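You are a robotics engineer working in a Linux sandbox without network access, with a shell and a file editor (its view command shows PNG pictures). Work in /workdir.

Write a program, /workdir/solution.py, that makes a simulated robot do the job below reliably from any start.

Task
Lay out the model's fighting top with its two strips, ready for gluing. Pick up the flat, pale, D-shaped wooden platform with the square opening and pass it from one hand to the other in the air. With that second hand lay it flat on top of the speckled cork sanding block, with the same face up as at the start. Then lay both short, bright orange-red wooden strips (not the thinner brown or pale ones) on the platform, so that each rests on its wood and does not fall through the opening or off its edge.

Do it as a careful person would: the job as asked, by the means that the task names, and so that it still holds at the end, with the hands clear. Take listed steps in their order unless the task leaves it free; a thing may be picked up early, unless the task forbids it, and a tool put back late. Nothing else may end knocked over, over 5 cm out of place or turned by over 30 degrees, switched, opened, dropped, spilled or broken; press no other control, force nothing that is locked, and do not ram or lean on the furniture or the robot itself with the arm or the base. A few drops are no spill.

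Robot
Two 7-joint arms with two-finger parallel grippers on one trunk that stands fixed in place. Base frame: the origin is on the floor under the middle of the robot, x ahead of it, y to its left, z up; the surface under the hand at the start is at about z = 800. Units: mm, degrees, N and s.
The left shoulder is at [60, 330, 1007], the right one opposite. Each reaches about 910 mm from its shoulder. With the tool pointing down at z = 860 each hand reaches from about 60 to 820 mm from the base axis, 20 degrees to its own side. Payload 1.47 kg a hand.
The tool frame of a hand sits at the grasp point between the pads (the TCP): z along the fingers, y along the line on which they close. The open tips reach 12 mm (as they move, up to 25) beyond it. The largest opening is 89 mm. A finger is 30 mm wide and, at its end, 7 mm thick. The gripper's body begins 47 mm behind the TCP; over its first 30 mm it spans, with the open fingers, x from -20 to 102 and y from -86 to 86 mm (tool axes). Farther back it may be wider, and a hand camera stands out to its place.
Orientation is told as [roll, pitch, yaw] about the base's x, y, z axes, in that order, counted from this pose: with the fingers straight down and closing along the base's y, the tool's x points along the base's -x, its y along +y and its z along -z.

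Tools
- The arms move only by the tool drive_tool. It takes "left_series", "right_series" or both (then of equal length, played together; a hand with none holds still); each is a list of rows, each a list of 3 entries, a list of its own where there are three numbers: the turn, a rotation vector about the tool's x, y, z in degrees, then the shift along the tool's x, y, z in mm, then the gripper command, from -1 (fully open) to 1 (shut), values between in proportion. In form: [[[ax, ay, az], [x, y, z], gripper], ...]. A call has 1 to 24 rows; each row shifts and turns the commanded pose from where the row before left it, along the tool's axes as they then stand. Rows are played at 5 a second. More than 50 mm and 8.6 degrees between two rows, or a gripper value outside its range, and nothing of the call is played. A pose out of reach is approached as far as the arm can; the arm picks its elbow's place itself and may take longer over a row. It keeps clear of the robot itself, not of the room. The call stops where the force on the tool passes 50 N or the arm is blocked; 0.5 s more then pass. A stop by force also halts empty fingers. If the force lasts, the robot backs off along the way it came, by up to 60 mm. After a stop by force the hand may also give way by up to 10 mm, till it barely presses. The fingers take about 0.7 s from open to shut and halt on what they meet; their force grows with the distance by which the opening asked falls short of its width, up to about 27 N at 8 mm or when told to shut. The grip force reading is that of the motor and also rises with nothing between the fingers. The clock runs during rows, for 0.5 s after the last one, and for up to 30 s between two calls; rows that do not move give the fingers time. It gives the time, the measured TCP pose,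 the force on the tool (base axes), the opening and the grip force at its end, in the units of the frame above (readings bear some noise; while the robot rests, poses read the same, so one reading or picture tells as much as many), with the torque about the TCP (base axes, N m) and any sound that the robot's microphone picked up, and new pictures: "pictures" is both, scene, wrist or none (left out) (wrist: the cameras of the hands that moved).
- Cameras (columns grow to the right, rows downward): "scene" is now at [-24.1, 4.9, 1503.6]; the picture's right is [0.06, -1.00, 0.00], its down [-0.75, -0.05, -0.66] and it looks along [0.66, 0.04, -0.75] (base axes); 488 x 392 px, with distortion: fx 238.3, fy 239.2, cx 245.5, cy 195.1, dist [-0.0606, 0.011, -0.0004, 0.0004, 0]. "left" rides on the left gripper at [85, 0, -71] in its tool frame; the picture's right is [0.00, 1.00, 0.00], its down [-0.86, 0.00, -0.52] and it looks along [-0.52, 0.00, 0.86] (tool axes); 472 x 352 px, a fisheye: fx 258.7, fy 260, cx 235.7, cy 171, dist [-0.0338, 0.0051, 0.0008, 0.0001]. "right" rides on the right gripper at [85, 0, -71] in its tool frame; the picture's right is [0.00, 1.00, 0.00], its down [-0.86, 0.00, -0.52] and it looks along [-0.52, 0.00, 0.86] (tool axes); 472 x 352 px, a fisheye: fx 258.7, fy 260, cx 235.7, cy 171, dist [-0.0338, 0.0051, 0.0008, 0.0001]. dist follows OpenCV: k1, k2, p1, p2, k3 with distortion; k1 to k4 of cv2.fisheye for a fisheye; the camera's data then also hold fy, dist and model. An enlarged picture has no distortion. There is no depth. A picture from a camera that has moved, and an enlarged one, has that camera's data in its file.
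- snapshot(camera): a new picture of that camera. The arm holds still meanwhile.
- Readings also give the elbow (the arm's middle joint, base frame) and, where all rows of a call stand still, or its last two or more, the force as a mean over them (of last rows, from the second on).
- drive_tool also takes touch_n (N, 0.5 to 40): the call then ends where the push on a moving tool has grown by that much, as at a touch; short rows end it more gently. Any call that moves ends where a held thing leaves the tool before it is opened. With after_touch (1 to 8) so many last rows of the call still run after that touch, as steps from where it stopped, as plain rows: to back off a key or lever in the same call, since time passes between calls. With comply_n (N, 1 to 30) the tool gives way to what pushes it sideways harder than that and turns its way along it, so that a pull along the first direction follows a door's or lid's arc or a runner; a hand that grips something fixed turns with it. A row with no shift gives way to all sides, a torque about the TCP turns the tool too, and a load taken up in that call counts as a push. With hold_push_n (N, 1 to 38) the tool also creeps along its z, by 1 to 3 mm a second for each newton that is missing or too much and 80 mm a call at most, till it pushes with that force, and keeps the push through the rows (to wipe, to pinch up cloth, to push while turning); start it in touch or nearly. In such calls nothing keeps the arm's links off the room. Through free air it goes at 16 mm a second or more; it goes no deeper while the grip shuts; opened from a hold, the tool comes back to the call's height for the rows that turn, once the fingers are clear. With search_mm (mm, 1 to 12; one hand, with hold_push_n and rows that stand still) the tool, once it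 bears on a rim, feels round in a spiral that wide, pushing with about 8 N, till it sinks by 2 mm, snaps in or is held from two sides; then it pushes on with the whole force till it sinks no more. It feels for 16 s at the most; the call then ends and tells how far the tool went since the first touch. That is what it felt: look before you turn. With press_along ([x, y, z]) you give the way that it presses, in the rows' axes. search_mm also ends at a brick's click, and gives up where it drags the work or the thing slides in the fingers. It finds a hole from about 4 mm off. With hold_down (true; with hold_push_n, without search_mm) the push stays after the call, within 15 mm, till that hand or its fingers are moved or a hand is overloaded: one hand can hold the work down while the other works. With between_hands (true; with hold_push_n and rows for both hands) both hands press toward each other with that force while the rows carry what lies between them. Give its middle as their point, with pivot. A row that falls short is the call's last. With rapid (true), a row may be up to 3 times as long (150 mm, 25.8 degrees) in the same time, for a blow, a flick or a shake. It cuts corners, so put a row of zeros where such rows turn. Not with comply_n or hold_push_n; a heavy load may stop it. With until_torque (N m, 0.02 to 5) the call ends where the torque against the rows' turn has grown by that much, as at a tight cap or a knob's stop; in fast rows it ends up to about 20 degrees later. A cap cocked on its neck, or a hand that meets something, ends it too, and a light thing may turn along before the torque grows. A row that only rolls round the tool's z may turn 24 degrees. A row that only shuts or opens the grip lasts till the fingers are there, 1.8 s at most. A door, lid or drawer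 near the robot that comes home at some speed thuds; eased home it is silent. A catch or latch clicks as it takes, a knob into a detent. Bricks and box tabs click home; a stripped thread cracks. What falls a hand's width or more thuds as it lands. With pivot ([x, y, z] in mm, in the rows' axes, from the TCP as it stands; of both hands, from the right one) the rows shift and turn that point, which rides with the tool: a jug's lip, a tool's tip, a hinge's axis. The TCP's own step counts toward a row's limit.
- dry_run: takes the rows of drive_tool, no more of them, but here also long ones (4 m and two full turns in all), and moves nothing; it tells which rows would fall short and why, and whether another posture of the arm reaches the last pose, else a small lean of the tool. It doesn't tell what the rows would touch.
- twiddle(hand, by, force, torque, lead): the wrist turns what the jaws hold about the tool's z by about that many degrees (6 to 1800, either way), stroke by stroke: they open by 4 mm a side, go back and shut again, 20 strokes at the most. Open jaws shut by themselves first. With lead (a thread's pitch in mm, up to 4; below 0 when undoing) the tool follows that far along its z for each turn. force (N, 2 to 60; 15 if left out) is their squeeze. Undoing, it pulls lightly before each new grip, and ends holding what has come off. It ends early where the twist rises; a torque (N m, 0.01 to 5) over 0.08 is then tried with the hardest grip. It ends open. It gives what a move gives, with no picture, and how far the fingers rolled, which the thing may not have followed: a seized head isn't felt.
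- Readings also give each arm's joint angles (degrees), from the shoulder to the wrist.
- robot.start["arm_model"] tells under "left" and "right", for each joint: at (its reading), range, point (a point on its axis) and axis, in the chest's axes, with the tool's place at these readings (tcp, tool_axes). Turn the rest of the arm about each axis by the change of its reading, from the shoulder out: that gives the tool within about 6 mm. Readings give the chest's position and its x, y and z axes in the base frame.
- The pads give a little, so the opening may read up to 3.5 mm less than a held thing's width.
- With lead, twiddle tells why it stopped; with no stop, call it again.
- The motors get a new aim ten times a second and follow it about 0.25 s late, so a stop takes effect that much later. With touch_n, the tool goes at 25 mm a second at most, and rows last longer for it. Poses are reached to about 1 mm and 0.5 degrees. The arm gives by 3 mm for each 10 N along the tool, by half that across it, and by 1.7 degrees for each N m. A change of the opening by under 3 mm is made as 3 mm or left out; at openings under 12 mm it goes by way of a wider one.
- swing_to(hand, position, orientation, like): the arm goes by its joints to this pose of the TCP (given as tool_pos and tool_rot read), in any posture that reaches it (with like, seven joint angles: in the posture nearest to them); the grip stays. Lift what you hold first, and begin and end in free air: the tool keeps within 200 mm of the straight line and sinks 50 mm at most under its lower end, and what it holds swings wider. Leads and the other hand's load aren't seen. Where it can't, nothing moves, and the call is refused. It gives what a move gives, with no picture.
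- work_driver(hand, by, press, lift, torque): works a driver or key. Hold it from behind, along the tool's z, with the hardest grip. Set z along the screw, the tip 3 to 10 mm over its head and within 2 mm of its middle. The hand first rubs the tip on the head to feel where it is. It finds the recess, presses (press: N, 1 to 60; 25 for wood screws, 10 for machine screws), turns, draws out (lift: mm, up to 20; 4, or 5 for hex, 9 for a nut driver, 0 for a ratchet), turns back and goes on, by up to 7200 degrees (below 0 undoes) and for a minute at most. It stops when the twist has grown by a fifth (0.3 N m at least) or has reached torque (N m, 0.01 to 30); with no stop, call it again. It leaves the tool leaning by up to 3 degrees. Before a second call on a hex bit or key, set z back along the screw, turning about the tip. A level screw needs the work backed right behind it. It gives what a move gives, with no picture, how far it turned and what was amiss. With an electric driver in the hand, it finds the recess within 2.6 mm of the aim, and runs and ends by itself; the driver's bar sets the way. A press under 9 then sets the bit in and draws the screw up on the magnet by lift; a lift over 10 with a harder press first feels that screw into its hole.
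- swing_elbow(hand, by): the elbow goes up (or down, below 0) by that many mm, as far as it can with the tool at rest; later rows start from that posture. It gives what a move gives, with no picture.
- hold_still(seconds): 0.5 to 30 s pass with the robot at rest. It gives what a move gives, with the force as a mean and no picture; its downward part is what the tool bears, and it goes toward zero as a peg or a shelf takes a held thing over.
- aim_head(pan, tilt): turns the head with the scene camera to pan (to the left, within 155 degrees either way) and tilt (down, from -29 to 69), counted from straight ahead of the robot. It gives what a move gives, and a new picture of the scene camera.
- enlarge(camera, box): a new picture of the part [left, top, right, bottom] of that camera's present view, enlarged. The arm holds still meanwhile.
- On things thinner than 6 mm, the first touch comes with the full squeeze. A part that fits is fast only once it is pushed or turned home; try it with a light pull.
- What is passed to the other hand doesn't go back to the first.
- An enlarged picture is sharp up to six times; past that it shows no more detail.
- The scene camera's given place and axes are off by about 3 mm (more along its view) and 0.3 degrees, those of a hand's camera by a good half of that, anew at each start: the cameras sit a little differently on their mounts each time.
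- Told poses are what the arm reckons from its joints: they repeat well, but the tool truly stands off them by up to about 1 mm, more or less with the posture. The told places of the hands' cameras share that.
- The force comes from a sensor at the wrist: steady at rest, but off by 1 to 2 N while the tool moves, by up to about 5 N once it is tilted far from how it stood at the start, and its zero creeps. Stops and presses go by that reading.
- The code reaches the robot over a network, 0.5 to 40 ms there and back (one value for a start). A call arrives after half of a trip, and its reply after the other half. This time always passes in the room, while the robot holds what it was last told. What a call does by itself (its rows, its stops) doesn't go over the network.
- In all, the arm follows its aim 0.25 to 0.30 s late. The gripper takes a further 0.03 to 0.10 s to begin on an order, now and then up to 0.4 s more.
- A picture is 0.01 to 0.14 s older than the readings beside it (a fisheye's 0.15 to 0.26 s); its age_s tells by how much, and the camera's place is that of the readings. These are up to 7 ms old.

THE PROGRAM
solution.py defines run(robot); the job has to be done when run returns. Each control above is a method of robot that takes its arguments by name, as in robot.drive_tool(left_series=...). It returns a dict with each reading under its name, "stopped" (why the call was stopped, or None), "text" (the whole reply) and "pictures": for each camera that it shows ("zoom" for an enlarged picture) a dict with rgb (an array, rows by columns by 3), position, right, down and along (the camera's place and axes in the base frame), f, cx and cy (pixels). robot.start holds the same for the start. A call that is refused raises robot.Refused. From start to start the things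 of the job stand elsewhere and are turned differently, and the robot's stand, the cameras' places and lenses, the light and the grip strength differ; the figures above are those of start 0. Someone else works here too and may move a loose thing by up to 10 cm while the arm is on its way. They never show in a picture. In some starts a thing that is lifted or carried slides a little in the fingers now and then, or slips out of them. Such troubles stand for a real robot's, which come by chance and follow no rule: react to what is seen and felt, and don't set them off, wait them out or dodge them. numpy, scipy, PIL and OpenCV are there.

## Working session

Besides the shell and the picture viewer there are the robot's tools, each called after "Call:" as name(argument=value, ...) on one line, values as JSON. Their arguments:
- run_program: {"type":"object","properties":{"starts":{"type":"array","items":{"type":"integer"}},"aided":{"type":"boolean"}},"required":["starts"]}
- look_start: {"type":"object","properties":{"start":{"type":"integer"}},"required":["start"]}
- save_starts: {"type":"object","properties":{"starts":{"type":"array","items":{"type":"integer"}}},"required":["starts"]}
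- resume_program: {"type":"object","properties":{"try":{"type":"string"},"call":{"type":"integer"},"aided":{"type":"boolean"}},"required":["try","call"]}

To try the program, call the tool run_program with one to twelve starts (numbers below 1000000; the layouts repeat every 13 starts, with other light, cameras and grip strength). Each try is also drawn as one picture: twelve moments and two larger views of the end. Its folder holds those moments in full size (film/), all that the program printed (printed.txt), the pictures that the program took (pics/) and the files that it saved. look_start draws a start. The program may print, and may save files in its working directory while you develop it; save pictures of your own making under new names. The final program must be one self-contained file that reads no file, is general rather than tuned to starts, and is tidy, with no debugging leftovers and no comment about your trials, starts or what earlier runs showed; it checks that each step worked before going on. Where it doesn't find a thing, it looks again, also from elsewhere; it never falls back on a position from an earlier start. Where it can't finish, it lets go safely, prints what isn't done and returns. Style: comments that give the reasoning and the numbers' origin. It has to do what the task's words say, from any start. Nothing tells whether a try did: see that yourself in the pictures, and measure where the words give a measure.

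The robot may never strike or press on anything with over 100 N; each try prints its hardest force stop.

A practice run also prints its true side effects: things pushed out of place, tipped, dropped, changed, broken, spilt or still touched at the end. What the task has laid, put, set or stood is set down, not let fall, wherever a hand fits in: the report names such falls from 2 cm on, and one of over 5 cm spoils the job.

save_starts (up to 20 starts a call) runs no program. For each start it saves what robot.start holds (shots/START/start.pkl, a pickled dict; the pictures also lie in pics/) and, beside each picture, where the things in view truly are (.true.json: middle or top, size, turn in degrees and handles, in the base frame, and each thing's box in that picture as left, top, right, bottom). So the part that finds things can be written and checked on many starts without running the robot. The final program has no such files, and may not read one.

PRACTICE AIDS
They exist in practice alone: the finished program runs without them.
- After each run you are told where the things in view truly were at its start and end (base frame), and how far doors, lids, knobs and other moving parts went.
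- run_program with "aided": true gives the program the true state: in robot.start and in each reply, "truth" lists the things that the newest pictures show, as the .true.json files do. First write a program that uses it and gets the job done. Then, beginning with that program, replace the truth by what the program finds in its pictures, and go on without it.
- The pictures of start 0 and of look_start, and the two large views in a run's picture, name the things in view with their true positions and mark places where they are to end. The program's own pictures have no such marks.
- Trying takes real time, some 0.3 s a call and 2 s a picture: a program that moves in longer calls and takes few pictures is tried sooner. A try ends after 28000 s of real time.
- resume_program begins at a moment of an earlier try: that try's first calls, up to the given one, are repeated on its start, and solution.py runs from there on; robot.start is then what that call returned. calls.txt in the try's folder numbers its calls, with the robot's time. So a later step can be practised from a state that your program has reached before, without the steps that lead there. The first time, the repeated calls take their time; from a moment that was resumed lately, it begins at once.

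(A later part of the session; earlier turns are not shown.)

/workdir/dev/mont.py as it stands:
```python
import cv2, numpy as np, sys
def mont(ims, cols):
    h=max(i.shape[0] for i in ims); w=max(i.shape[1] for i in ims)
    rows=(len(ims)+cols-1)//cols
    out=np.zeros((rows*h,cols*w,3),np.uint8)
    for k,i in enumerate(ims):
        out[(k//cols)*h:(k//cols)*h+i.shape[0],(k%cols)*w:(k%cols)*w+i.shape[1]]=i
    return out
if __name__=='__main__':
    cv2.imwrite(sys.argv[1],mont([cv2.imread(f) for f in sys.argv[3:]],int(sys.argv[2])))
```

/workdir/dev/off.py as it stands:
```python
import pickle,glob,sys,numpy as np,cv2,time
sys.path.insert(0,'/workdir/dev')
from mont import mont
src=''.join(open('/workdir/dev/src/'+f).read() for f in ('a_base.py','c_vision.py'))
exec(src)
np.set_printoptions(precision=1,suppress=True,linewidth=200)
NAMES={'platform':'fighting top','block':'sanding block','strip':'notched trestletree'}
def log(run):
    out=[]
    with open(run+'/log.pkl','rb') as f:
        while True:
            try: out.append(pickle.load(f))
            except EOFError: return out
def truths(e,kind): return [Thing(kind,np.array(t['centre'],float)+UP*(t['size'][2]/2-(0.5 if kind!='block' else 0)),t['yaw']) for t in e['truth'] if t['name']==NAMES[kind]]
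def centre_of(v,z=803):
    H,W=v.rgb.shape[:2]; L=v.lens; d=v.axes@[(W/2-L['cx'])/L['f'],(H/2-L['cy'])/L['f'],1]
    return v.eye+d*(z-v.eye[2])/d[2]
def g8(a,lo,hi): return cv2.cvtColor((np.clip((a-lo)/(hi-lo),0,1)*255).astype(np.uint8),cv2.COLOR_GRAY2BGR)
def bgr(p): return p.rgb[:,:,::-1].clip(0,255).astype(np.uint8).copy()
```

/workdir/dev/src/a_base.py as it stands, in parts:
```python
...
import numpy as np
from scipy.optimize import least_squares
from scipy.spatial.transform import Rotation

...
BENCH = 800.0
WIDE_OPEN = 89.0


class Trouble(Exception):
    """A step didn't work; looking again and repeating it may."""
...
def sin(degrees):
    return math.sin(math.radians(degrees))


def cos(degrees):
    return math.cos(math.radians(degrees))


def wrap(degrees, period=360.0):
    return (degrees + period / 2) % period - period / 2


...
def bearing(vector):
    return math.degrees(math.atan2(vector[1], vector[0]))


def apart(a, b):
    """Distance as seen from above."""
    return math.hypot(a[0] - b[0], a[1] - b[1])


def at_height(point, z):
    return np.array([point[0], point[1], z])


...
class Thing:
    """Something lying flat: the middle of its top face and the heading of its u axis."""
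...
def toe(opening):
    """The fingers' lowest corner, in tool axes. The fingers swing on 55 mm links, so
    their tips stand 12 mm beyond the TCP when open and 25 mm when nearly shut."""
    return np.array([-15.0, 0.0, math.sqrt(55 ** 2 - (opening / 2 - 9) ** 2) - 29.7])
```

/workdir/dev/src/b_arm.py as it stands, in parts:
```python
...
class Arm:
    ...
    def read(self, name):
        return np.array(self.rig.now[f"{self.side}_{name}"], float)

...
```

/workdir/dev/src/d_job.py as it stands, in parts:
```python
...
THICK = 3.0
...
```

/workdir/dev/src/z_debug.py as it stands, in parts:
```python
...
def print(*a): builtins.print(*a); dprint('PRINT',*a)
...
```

View /tmp/m.png

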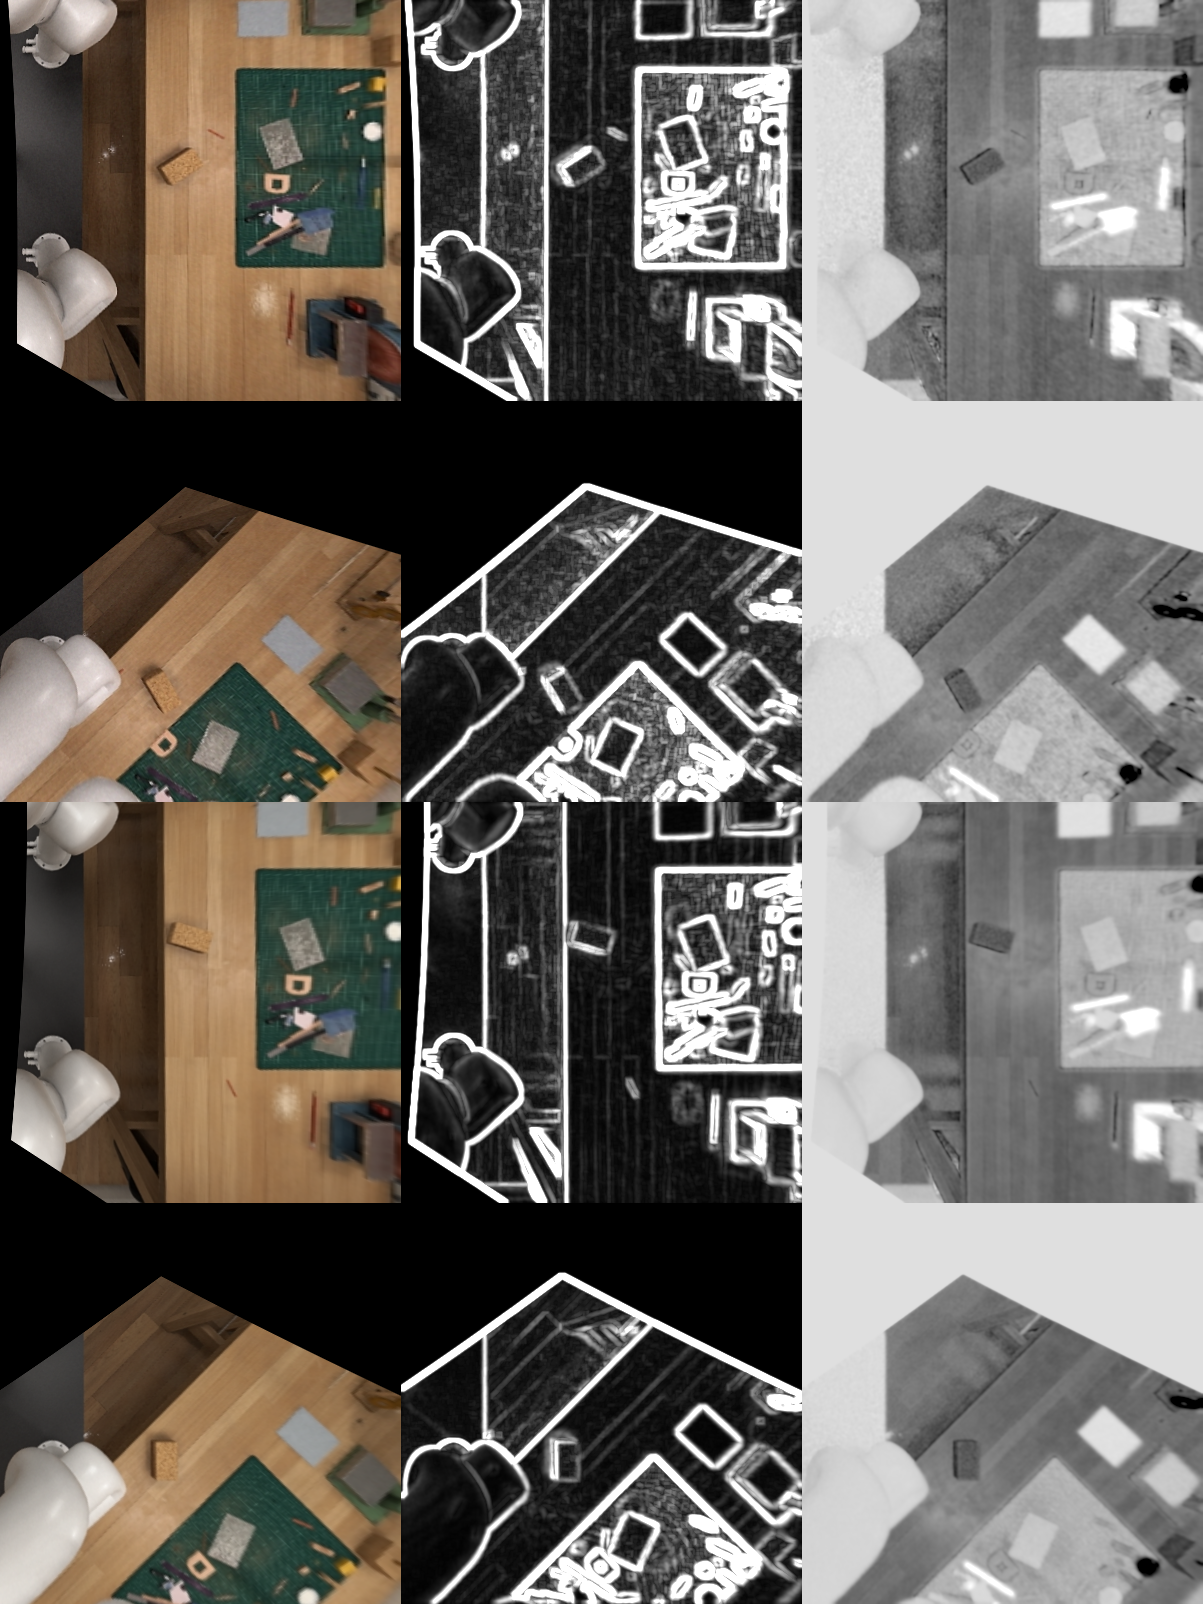

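```bash
cd /workdir/dev/src; cp -r ../src ../src_v1; 
cat > c_vision.py <<'E'


def trace(half, inset, spacing):
    """Points round an outline that is symmetric about its u axis, given as its half with
    v >= 0, anticlockwise. Rows of u, v and the outward normal."""
    corners = np.array(half + [(u, -v) for u, v in reversed(half) if v], float)
    rows = []
    for a, b in zip(corners, np.roll(corners, -1, axis=0)):
        length = np.linalg.norm(b - a)
        normal = np.array([b[1] - a[1], a[0] - b[0]]) / length
        for along in np.arange(inset + spacing / 2, length - inset, spacing):
            rows.append([*(a + (b - a) * along / length - inset * normal), *normal])
    return np.array(rows)


def pattern(edges, inside=()):
    """What a thing should look like: rows of u, v, three weights for the matcher's three
    layers, and the height of the wall that shows below an edge where it faces the camera."""
    count = sum(len(points) for points, _ in edges)
    share = 0.5 if inside else 1.0
    rows = [[u, v, share * nu / count, share * nv / count, 0, wall]
            for points, wall in edges for u, v, nu, nv in points]
    return np.array(rows + [[u, v, 0, 0, share / len(inside), 0] for u, v in inside])


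DECK = [(25.9, 34.4), (-6, 34.4), (-13, 33.1), (-17.3, 31), (-19.7, 28.4), (-22.8, 24),
        (-24.8, 13.7), (-25.9, 0)]
OPENING = [(14.1, 15.6), (-14.3, 15.6), (-14.3, 3.75), (-18.3, 3.75)]
PATTERN = {
    "platform": pattern([(trace(DECK, 0, 1.5), -1), (trace(OPENING, 0, 1.5) * [1, 1, -1, -1], 0)]),
    "block": pattern([(trace([(55, 31), (-55, 31)], 0, 2), THICK["block"])],
                     [(u, v) for u in range(-48, 49, 6) for v in range(-24, 25, 6)]),
}


def blur(image, sigma):
    return cv2.GaussianBlur(image, (0, 0), sigma)


def shrink(mask, cells):
    return cv2.erode(mask, np.ones((2 * round(cells) + 1,) * 2))


def lookup(image, pixels):
    """Interpolated values at an array (rows by columns by 2) of pixel places; 0 outside."""
    return cv2.remap(image, pixels.astype(np.float32), None, cv2.INTER_LINEAR)


def best_fit(score, spread):
    """Cross-entropy search for the parameters, near zero, that maximise `score`."""
    dice = np.random.default_rng(0)
    best, spread = np.zeros(len(spread)), np.array(spread, float)
    for _ in range(20):
        trials = best + spread * dice.standard_normal((300, len(best)))
        elite = trials[np.argsort(-score(trials))[:24]]
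        best, spread = elite.mean(axis=0), 0.4 * spread + 0.7 * elite.std(axis=0)
    return best


class View:
    def __init__(self, picture):
        self.lens = picture
        self.rgb = np.asarray(picture["rgb"], np.float32)
        self.eye = np.array(picture["position"], float)
        self.axes = np.column_stack([picture[name] for name in ("right", "down", "along")])
        self.size = np.array(self.rgb.shape[1::-1])
        self.shown = np.ones(self.rgb.shape[:2], np.float32)

    def project(self, points):
        x, y, z = np.moveaxis((points - self.eye) @ self.axes, -1, 0)
        lens, radius = self.lens, np.hypot(x, y) + 1e-9
        slope = radius / np.maximum(z, 1e-3)
        if lens.get("model") == "fisheye":
            slope = np.arctan2(radius, z)
            slope = slope * np.polyval([*lens["dist"][::-1], 1], slope ** 2)
        elif "dist" in lens:
            k1, k2, _, _, k3 = lens["dist"]
            slope = slope * np.polyval([k3, k2, k1, 1], np.minimum(slope, 2) ** 2)
        return np.stack([lens["cx"] + lens["f"] * slope * x / radius,
                         lens["cy"] + lens.get("fy", lens["f"]) * slope * y / radius], axis=-1)

    def along_ray(self, points, z):
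        """Where the lines of sight through these points reach the height z."""
        return self.eye + (points - self.eye) * (z - self.eye[2]) / (points[..., 2:] - self.eye[2])

    def hide(self, points):
        hull = cv2.convexHull(self.project(points).clip(-5000, 5000).astype(np.int32))
        cv2.fillConvexPoly(self.shown, hull, 0)


class Plan:
    """A view redrawn as a map of the level plane through `centre`, at `mm` per cell."""

    def __init__(self, view, centre, radius, mm):
        self.view, self.centre, self.mm = view, centre, mm
        self.middle = round(radius / mm)
        steps = np.arange(-self.middle, self.middle + 1) * mm
        x, y = np.meshgrid(steps, steps)
        pixels = view.project(centre + np.stack([x, y, 0 * x], axis=-1))
        self.shown = (lookup(view.shown, pixels) > 0.99).astype(np.float32)
        red, green, blue = np.moveaxis(np.log(blur(lookup(view.rgb, pixels), 0.8) + 4), -1, 0)
        self.red, self.blue, self.light = red - green, blue - green, green

    def place(self, column, row):
        return self.centre + (np.array([column, row, self.middle]) - self.middle) * self.mm

    def cells(self, points):
        return (self.view.along_ray(points, self.centre[2]) - self.centre)[..., :2] / self.mm + self.middle

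    def speckle(self):
        dy, dx = np.gradient(blur(self.light, 0.5 / self.mm), self.mm)
        xx, yy, xy = (blur(product, 2 / self.mm) for product in (dx * dx, dy * dy, dx * dy))
        least = np.sqrt(np.maximum((xx + yy) / 2 - np.hypot((xx - yy) / 2, xy), 0))
        return np.clip((least - 0.006) / 0.012, 0, 1) * (blur(self.red, 2 / self.mm) > 0.12)

    def strips(self):
        count, labels, stats, _ = cv2.connectedComponentsWithStats(
            ((self.red > 0.52) & (self.shown > 0)).astype(np.uint8))
        strips = []
        for label in range(1, count):
            if stats[label, cv2.CC_STAT_AREA] * self.mm ** 2 < 100:
                continue
            rows, columns = np.nonzero(labels == label)
            spreads, axes = np.linalg.eigh(np.cov(columns, rows))
            width, length = np.sqrt(12 * np.maximum(spreads, 0)) * self.mm
            redness = np.percentile(self.red[rows, columns], 70)
            self.blobs = getattr(self, "blobs", []) + [(self.place(columns.mean(), rows.mean()), length, width, redness, np.median(self.light[rows, columns]))]
            if 46 < length < 62 and 3 < width < 10 and redness > 0.58:
                strips.append(Thing("strip", self.place(columns.mean(), rows.mean()),
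                                    bearing(axes[:, 1]), redness))
        return strips

    def bare_bench(self):
        tints = np.dstack([self.red, self.blue, 0.35 * self.light])
        contrast = cv2.morphologyEx(tints, cv2.MORPH_GRADIENT, np.ones((5, 5))).max(axis=2)
        wood = (self.red > 0.1) & (contrast < 0.15) & (self.shown > 0)
        return wood & (self.light > np.percentile(self.light[wood], 85) - 0.5)


class Matcher:
    def __init__(self, kind, plan):
        self.kind, self.plan, self.pattern = kind, plan, PATTERN[kind]
        if kind == "platform":
            tint, sigma, step = plan.blue + np.minimum(plan.red, 0), max(1.0, 0.4 / plan.mm), 0.04
            fill, shown = 0 * tint, plan.shown * (plan.red < 0.55)
        else:
            tint, sigma, step = -plan.blue, 1.5 / plan.mm, 0.05
            fill, shown = 2 * plan.speckle() - 1, plan.shown
        slope = -np.dstack(np.gradient(blur(tint, sigma))[::-1]) * 2.5 * sigma / step
        slope /= np.sqrt(1 + (slope ** 2).sum(axis=2, keepdims=True))
        self.shown = shrink(shown, 1.5 * sigma + 1)
        self.layers = (np.dstack([slope, fill]) * self.shown[..., None]).astype(np.float32)

    def search(self, count=2):
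        half = math.ceil(np.hypot(*self.pattern[:, :2].T).max() / self.plan.mm) + 1
        layers = cv2.copyMakeBorder(self.layers, half, half, half, half, cv2.BORDER_CONSTANT)
        best = np.full(self.shown.shape, -1, np.float32)
        yaws = np.zeros_like(best)
        for yaw in range(0, PERIOD[self.kind], 5):
            turn = np.array([[cos(yaw), sin(yaw)], [-sin(yaw), cos(yaw)]])
            columns, rows = np.round(self.pattern[:, :2] @ turn / self.plan.mm + half).astype(int).T
            stencil = np.zeros((2 * half + 1, 2 * half + 1, 3), np.float32)
            np.add.at(stencil, (rows, columns),
                      np.column_stack([self.pattern[:, 2:4] @ turn, self.pattern[:, 4]]))
            score = cv2.matchTemplate(layers, stencil, cv2.TM_CCORR)
            yaws[score > best] = yaw
            best = np.maximum(best, score)
        things = []
        for _ in range(count):
            column, row = cv2.minMaxLoc(best)[3]
            things.append(Thing(self.kind, self.plan.place(column, row), float(yaws[row, column])))
            cv2.circle(best, (column, row), half // 2, -1, -1)
        return things

    def support(self, points, axes):
        """For poses (n by 3, n by 3 by 3): how well they fit, and the share that is in view."""
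        flat = axes[:, :, :2].transpose(0, 2, 1)
        places = points[:, None] + self.pattern[:, :2] @ flat
        weights = self.pattern[:, 2:4] @ flat
        facing = ((self.plan.view.eye - places) * weights).sum(axis=2) > 0
        cells = self.plan.cells(places - (facing * self.pattern[:, 5])[..., None] * axes[:, None, :, 2])
        weights[..., 2] = self.pattern[:, 4]
        return (lookup(self.layers, cells) * weights).sum(axis=(1, 2)), \
            lookup(self.shown, cells) @ np.linalg.norm(self.pattern[:, 2:5], axis=1)

    def fit(self, thing, spread, frame=np.eye(3)):
        """The thing at its best fit and its turn to there, sought along and about `frame`."""
        def poses(changes):
            turns = Rotation.from_rotvec(changes[:, 3:] @ frame.T, degrees=True).as_matrix()
            return thing.point + changes[:, :3] @ frame.T, turns @ thing.axes

        change = best_fit(lambda changes: self.support(*poses(changes))[0], spread)
        (hits,), (shown,) = self.support(*poses(change[None]))
        self.last = (round(float(shown), 2), change.round(1))
        point = self.plan.view.along_ray(thing.point + frame @ change[:3], thing.point[2])
        return Thing(self.kind, point, thing.yaw + change[5], float(hits / max(shown, 0.4))), change[3:]
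E
python3 - <<'E'
s=open('a_base.py').read()
s=s.replace("from scipy.optimize import least_squares\n","")
s=s.replace("WIDE_OPEN = 89.0\n","WIDE_OPEN = 89.0\nTHICK = {\"platform\": 3.0, \"strip\": 3.0, \"block\": 30.0}\nPERIOD = {\"platform\": 360, \"strip\": 180, \"block\": 180}\n")
open('a_base.py','w').write(s)
E
cd /workdir; cat > /tmp/t6.py <<'E'
from off import *
import itertools
def box(xs,ys,zs): return np.array(list(itertools.product(xs,ys,zs)),float)
ims=[]
for run in sorted(glob.glob('runs/014*')):
    for e in log(run):
        if e['name']!='enlarge': continue
        cam=e['args']['camera']; v=View(e['pic']); t0=time.time()
        line=f"{run[9:]} {e['n']} {cam} {e['tag']} "
        if cam=='scene':
            c=centre_of(v)
            for kind,z in (('platform',804.5),('block',830)):
                p=Plan(v,at_height(c,z),240,1.2); m=Matcher(kind,p); T=truths(e,kind)
                for t in m.search():
                    r,_=m.fit(t,[2,2,3,0,0,3] if kind=='platform' else [5,5,0,0,0,4])
                    d=apart(r.point,T[0].point) if T else 999
                    line+=f"| {kind[0]} {r.score:.2f} {m.last[0]} "+(f"TRUE {d:.0f} {wrap(r.yaw-T[0].yaw,PERIOD[kind]):.0f} " if d<25 else '')
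        else:
            tcp=np.array(e['now'][cam+'_tool_pos']); w=e['now'][cam+'_width']
            R=Rotation.from_euler('xyz',e['now'][cam+'_tool_rot'],degrees=True).as_matrix()@np.diag([-1,1,-1]); az=bearing(R[:,1])+90
            H=Thing('',np.zeros(3),az).axes
            for s in (1,-1): v.hide(tcp+box((-17,17),(s*(w/2-2),s*(w/2+11)),(-45,toe(w)[2]+2))@R.T)
            v.hide(tcp+box((-20,45),(-86,86),(-47,))@R.T)
            P=truths(e,'platform')
            if P and apart(P[0].point,tcp)<90:
                T=P[0]; p=Plan(v,T.point,65,0.5); m=Matcher('platform',p)
                held=70<w<78
                r,turn=m.fit(T,[3,3,3,0,4,0],H) if held else m.fit(m.search(1)[0],[1.5,1.5,3,0,0,3])
                line+=f"| P d{H.T@(r.point-T.point)} y{wrap(r.yaw-T.yaw):.1f} s{r.score:.2f} {m.last}"
                B=truths(e,'block')
                if B and e['tag']=='lay_platform':
                    v.hide(T.point+np.array([[1.18*u,1.15*vv,z] for u,vv,_,_ in trace(DECK,0,2) for z in (1,-4)])@T.axes.T)
                    p=Plan(v,B[0].point,100,1.0); m=Matcher('block',p)
                    for t in [B[0]]+m.search():
                        r,_=m.fit(t,[5,5,0,0,0,4]); line+=f"\n        B d{H.T@(r.point-B[0].point)} y{wrap(r.yaw-B[0].yaw,180):.1f} s{r.score:.2f} {m.last[0]}"
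                    ims.append(((m.layers+1)*127).astype(np.uint8))
            else: continue
        print(line,f'{time.time()-t0:.1f}s')
cv2.imwrite('/tmp/m.png',mont(ims,6))
E
PYTHONPATH=dev:$PYTHONPATH python3 /tmp/t6.py
```

```text
start1 4 scene  | p 0.43 1.0 | p 0.27 1.0 | b 0.89 1.0 TRUE 5 0 | b 0.89 1.0 TRUE 5 0  3.3s
start1 5 scene  | p 0.73 1.0 TRUE 7 1 | p 0.47 1.0 | b 0.21 0.2 | b 0.21 0.2  3.4s
start1 6 scene  | p 0.39 1.0 | p 0.36 1.0 | b 0.46 0.57 | b 0.18 1.0  3.4s
start1 7 scene  | p 0.49 0.98 | p 0.36 1.0 | b 0.18 0.22 | b 0.16 0.31  3.5s
start1 8 scene  | p 0.39 1.0 | p 0.40 1.0 | b 0.20 1.0 | b 0.25 0.94  3.5s
start1 9 scene  | p 0.47 1.0 | p 0.46 1.0 | b 0.43 1.0 | b 0.29 1.0  3.6s
start1 15 left pick | P d[ 0.1 -0.4  0. ] y-0.2 s0.85 (1.0, array([ 0.1, -0.1,  0.4,  0. ,  0. , -1.2])) 1.0s
start1 28 left pass_platform | P d[ 0.4 -0.   0. ] y0.0 s0.81 (0.93, array([ 0.3, -0. ,  0.2,  0. , -1. ,  0. ])) 0.1s
start1 42 right lay_platform | P d[ 0.5 -1.2  0. ] y0.0 s0.82 (0.9, array([ 0.2, -1.2,  0.5,  0. , -4.7,  0. ]))
        B d[-0.5 -0.8  0. ] y0.2 s0.72 0.37
        B d[-0.5 -0.8  0. ] y0.2 s0.72 0.37
        B d[21.3 22.   0. ] y-86.8 s0.29 0.62 1.0s
start1 44 right lay_platform | P d[-0.  -1.2  0. ] y0.0 s0.85 (0.87, array([-0.2, -1.2,  0.4,  0. , -0.9,  0. ]))
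        B d[-1.3 -0.3  0. ] y-0.6 s0.57 0.25
        B d[52.7 -0.5  0. ] y-0.4 s0.57 0.25
        B d[16.7 -0.4  0. ] y-0.4 s0.57 0.25 0.9s
start1 53 right lay_platform | P d[ 0.1 -0.1  0. ] y0.0 s0.83 (0.92, array([ 0.1, -0.5,  0.8,  0. ,  0. ,  2. ]))
        B d[-0.2 -0.9  0. ] y0.4 s0.77 0.36
        B d[-0.2 -0.9  0. ] y0.4 s0.77 0.36
        B d[60.7 22.4  0. ] y88.8 s0.40 0.26 1.8s
start1 72 left lay_strip | P d[1.1 0.4 0. ] y-0.1 s0.86 (1.0, array([ 0.2, -0.3,  0.2,  0. ,  0. ,  1.9])) 1.0s
start1 81 left lay_strip | P d[2.  0.4 0. ] y-0.0 s0.87 (0.95, array([-0. , -0.3,  0.1,  0. ,  0. ,  2. ])) 1.1s
start1 100 right lay_strip | P d[-0.  -2.2  0. ] y-0.3 s0.86 (0.58, array([-0.3, -0.3,  0.5,  0. ,  0. ,  1.7])) 1.0s
start1 109 right lay_strip | P d[-0.9 -1.7  0. ] y0.1 s0.85 (0.87, array([-0.2,  0. ,  0.8,  0. ,  0. ,  2.1])) 1.0s
start12 4 scene  | p 0.32 1.0 | p 0.29 1.0 | b 0.81 1.0 TRUE 22 -1 | b 0.91 1.0 TRUE 1 -0  3.5s
start12 5 scene  | p 0.74 1.0 TRUE 3 0 | p 0.43 1.0 | b 0.94 0.82 TRUE 1 -0 | b 0.83 0.74 TRUE 10 -1  4.0s
start12 6 scene  | p 0.53 0.53 | p 0.25 1.0 | b 0.11 0.16 | b 0.10 0.16  3.1s
start12 7 scene  | p 0.44 1.0 | p 0.41 1.0 | b 0.27 0.6 | b 0.33 0.5  3.5s
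start12 8 scene  | p 0.33 1.0 | p 0.33 0.98 | b 0.34 1.0 | b 0.34 1.0  3.6s
start12 9 scene  | p 0.78 0.88 TRUE 3 0 | p 0.42 1.0 | b 0.00 0.56 | b 0.13 0.17  3.5s
start12 15 left pick | P d[ 0.1 -1.9  0. ] y-0.3 s0.84 (1.0, array([ 0. , -0.2, -0.5,  0. ,  0. , -0.3])) 1.0s
start12 29 left pass_platform | P d[ 1.1 -2.1  0. ] y0.0 s0.81 (0.92, array([ 0.5, -2.1,  1.4,  0. ,  0.4,  0. ])) 0.1s
start12 43 right lay_platform | P d[ 1.7 -1.5  0. ] y0.0 s0.83 (0.9, array([ 2.1, -1.5, -1.4,  0. , -1.4,  0. ]))
        B d[-1.9 -1.2  0. ] y-0.3 s0.73 0.33
        B d[-1.9 -1.2  0. ] y-0.2 s0.74 0.33
        B d[ -2.6 -34.7   0. ] y89.5 s0.70 0.39 0.9s
start12 45 right lay_platform | P d[ 1.7 -1.5  0. ] y0.0 s0.83 (0.9, array([ 2.2, -1.5, -1.3,  0. , -1.1,  0. ]))
        B d[-2.6 -1.   0. ] y-1.7 s0.57 0.25
        B d[-2.6 -1.   0. ] y-1.7 s0.57 0.25
        B d[ 36.3 -31.8   0. ] y6.2 s0.48 0.28 0.9s
start12 56 right lay_platform | P d[ 0.7 -1.6  0. ] y-0.3 s0.85 (1.0, array([-0.2,  0.4, -1.7,  0. ,  0. , -0.3]))
        B d[ 1.2 -1.6  0. ] y-0.1 s0.54 0.25
        B d[ 1.2 -1.6  0. ] y-0.1 s0.54 0.25
        B d[35.6  0.1  0. ] y89.7 s0.36 0.27 1.8s
start12 73 right lay_strip | P d[ 0.8 -1.6  0. ] y-0.0 s0.84 (0.7, array([ 0.5,  0.6, -2.4,  0. ,  0. , -0. ])) 1.0s
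start12 82 right lay_strip | P d[ 0.9 -0.4  0. ] y-0.2 s0.84 (0.95, array([ 0.4, -0. , -1.8,  0. ,  0. , -0.2])) 1.0s
start12 101 left lay_strip | P d[-0.8 -0.8  0. ] y-0.1 s0.86 (0.84, array([-0. ,  0.1,  0.4,  0. ,  0. , -0.1])) 1.0s
start12 110 left lay_strip | P d[ 0.1 -1.2  0. ] y-0.9 s0.85 (0.81, array([-0.4,  0.1,  0.5,  0. ,  0. , -0.9])) 1.0s
start4 4 scene  | p 0.31 1.0 | p 0.36 0.84 | b 0.88 1.0 TRUE 3 -0 | b 0.88 1.0 TRUE 3 -0  3.4s
start4 5 scene  | p 0.70 1.0 TRUE 7 1 | p 0.42 1.0 | b 0.18 0.29 | b 0.17 0.2  3.4s
start4 6 scene  | p 0.35 1.0 | p 0.31 1.0 | b 0.15 0.16 | b 0.15 0.18  3.5s
start4 7 scene  | p 0.48 1.0 | p 0.46 0.96 | b 0.07 0.14 | b 0.08 0.06  3.8s
start4 8 scene  | p 0.37 1.0 | p 0.26 1.0 | b 0.18 0.64 | b 0.18 0.36  3.8s
start4 9 scene  | p 0.49 1.0 | p 0.52 1.0 | b 0.38 1.0 | b 0.28 1.0  3.4s
start4 15 left pick | P d[-2.6 -2.   0. ] y-0.1 s0.83 (1.0, array([ 0.4,  0.1,  1.5,  0. ,  0. , -1.1])) 1.1s
start4 28 left pass_platform | P d[-2.1 -1.6  0. ] y0.0 s0.82 (0.89, array([-2.6, -1.6,  2.5,  0. , -0.3,  0. ])) 0.1s
start4 40 right lay_platform | P d[ 0.1 -0.2  0. ] y0.0 s0.83 (0.9, array([-0.5, -0.2,  1.3,  0. , -4.4,  0. ]))
        B d[-3.1  0.4  0. ] y-0.1 s0.79 0.34
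        B d[-3.1  0.4  0. ] y-0.1 s0.79 0.34
        B d[21.1 10.7  0. ] y88.4 s0.28 0.61 1.0s
start4 42 right lay_platform | P d[-0.3 -0.3  0. ] y0.0 s0.87 (0.89, array([-0.9, -0.3,  1.2,  0. , -0.8,  0. ]))
        B d[7.8 0.1 0. ] y-0.1 s0.63 0.27
        B d[-5.2  0.1  0. ] y-0.1 s0.68 0.31
        B d[37.9  0.2  0. ] y0.2 s0.63 0.27 1.0s
start4 51 right lay_platform | P d[-0.5 -0.5  0. ] y0.4 s0.87 (1.0, array([-0.6,  0.2,  1.1,  0. ,  0. ,  1.4]))
        B d[-1.  0.  0.] y-0.8 s0.69 0.31
        B d[-1.  0.  0.] y-0.8 s0.69 0.31
        B d[37.4  0.6  0. ] y-0.8 s0.40 0.18 1.9s
start4 70 left lay_strip | P d[-2.2 -0.3  0. ] y0.8 s0.79 (0.97, array([ 1.5, -0.7,  5.8,  0. ,  0. ,  1.8])) 1.0s
start4 79 left lay_strip | P d[-3.9 -0.6  0. ] y0.4 s0.81 (0.91, array([ 3. , -0.1,  6. ,  0. ,  0. ,  1.4])) 1.0s
start4 136 right lay_strip | P d[-0.8 -0.3  0. ] y0.3 s0.86 (0.64, array([-0.4,  0. ,  0.9,  0. ,  0. ,  1.3])) 1.1s
start4 145 right lay_strip | P d[-0.5 -0.6  0. ] y-0.0 s0.85 (0.89, array([0.2, 0.4, 1. , 0. , 0. , 1. ])) 1.1s
start9 4 scene  | p 0.26 1.0 | p 0.24 1.0 | b 0.85 1.0 TRUE 11 0 | b 0.33 1.0 TRUE 16 -83  3.6s
start9 5 scene  | p 0.65 1.0 TRUE 19 1 | p 0.46 1.0 | b 0.52 0.24 | b 0.52 0.24 TRUE 11 1  3.6s
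start9 6 scene  | p 0.21 1.0 | p 0.21 1.0 | b 0.08 0.26 | b 0.06 0.24  3.7s
start9 7 scene  | p 0.45 1.0 | p 0.39 1.0 | b 0.13 0.13 | b 0.11 0.1  3.5s
start9 8 scene  | p 0.28 1.0 | p 0.28 1.0 | b 0.63 0.31 TRUE 23 -89 | b 0.57 0.37 TRUE 9 -4  3.9s
start9 9 scene  | p 0.52 1.0 | p 0.48 1.0 | b 0.31 0.31 | b 0.29 0.25  3.8s
start9 15 left pick | P d[-0.3 -2.3  0. ] y0.1 s0.86 (1.0, array([ 0.3, -0. , -0.1,  0. ,  0. , -0.9])) 1.1s
start9 29 left pass_platform | P d[ 0.8 -2.5  0. ] y0.0 s0.79 (0.93, array([ 0.5, -2.5,  1.4,  0. ,  0.8,  0. ])) 0.1s
start9 41 right lay_platform | P d[-0.   0.3  0. ] y0.0 s0.85 (0.91, array([-1.4,  0.3,  3. ,  0. , -1.3,  0. ]))
        B d[-0.  1.  0.] y-0.0 s0.84 0.38
        B d[-0.  1.  0.] y-0.0 s0.84 0.38
        B d[23.6  7.1  0. ] y-89.1 s0.25 0.66 1.0s
start9 43 right lay_platform | P d[0.  0.3 0. ] y0.0 s0.86 (0.91, array([-1.4,  0.3,  3.2,  0. , -1.1,  0. ]))
        B d[17.3  1.   0. ] y-0.1 s0.63 0.27
        B d[13.  1.  0.] y-0.1 s0.65 0.28
        B d[39.7  0.8  0. ] y-0.0 s0.59 0.26 1.0s
start9 54 right lay_platform | P d[-0.3  0.5  0. ] y0.0 s0.85 (1.0, array([ 0. , -1.2,  3. ,  0. ,  0. ,  0. ]))
        B d[0. 1. 0.] y-0.0 s0.78 0.36
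        B d[0. 1. 0.] y-0.0 s0.78 0.36
        B d[60.8  0.7  0. ] y1.6 s0.38 0.19 2.0s
start9 73 left lay_strip | P d[ 0.4 -0.1  0. ] y0.0 s0.86 (0.7, array([ 0.2, -0.1,  0.3,  0. ,  0. ,  0. ])) 1.2s
start9 82 left lay_strip | P d[ 0.2 -0.9  0. ] y0.5 s0.84 (0.95, array([-0. , -0.3,  0.7,  0. ,  0. ,  0.5])) 1.1s
start9 99 left lay_strip | P d[ 0.5 -1.5  0. ] y0.1 s0.86 (0.71, array([-0.1, -0. ,  0.5,  0. ,  0. ,  0.1])) 1.1s
start9 108 left lay_strip | P d[ 0.2 -1.7  0. ] y0.5 s0.86 (0.92, array([ 0.2, -0.3,  0.5,  0. ,  0. ,  0.5])) 1.1s
```

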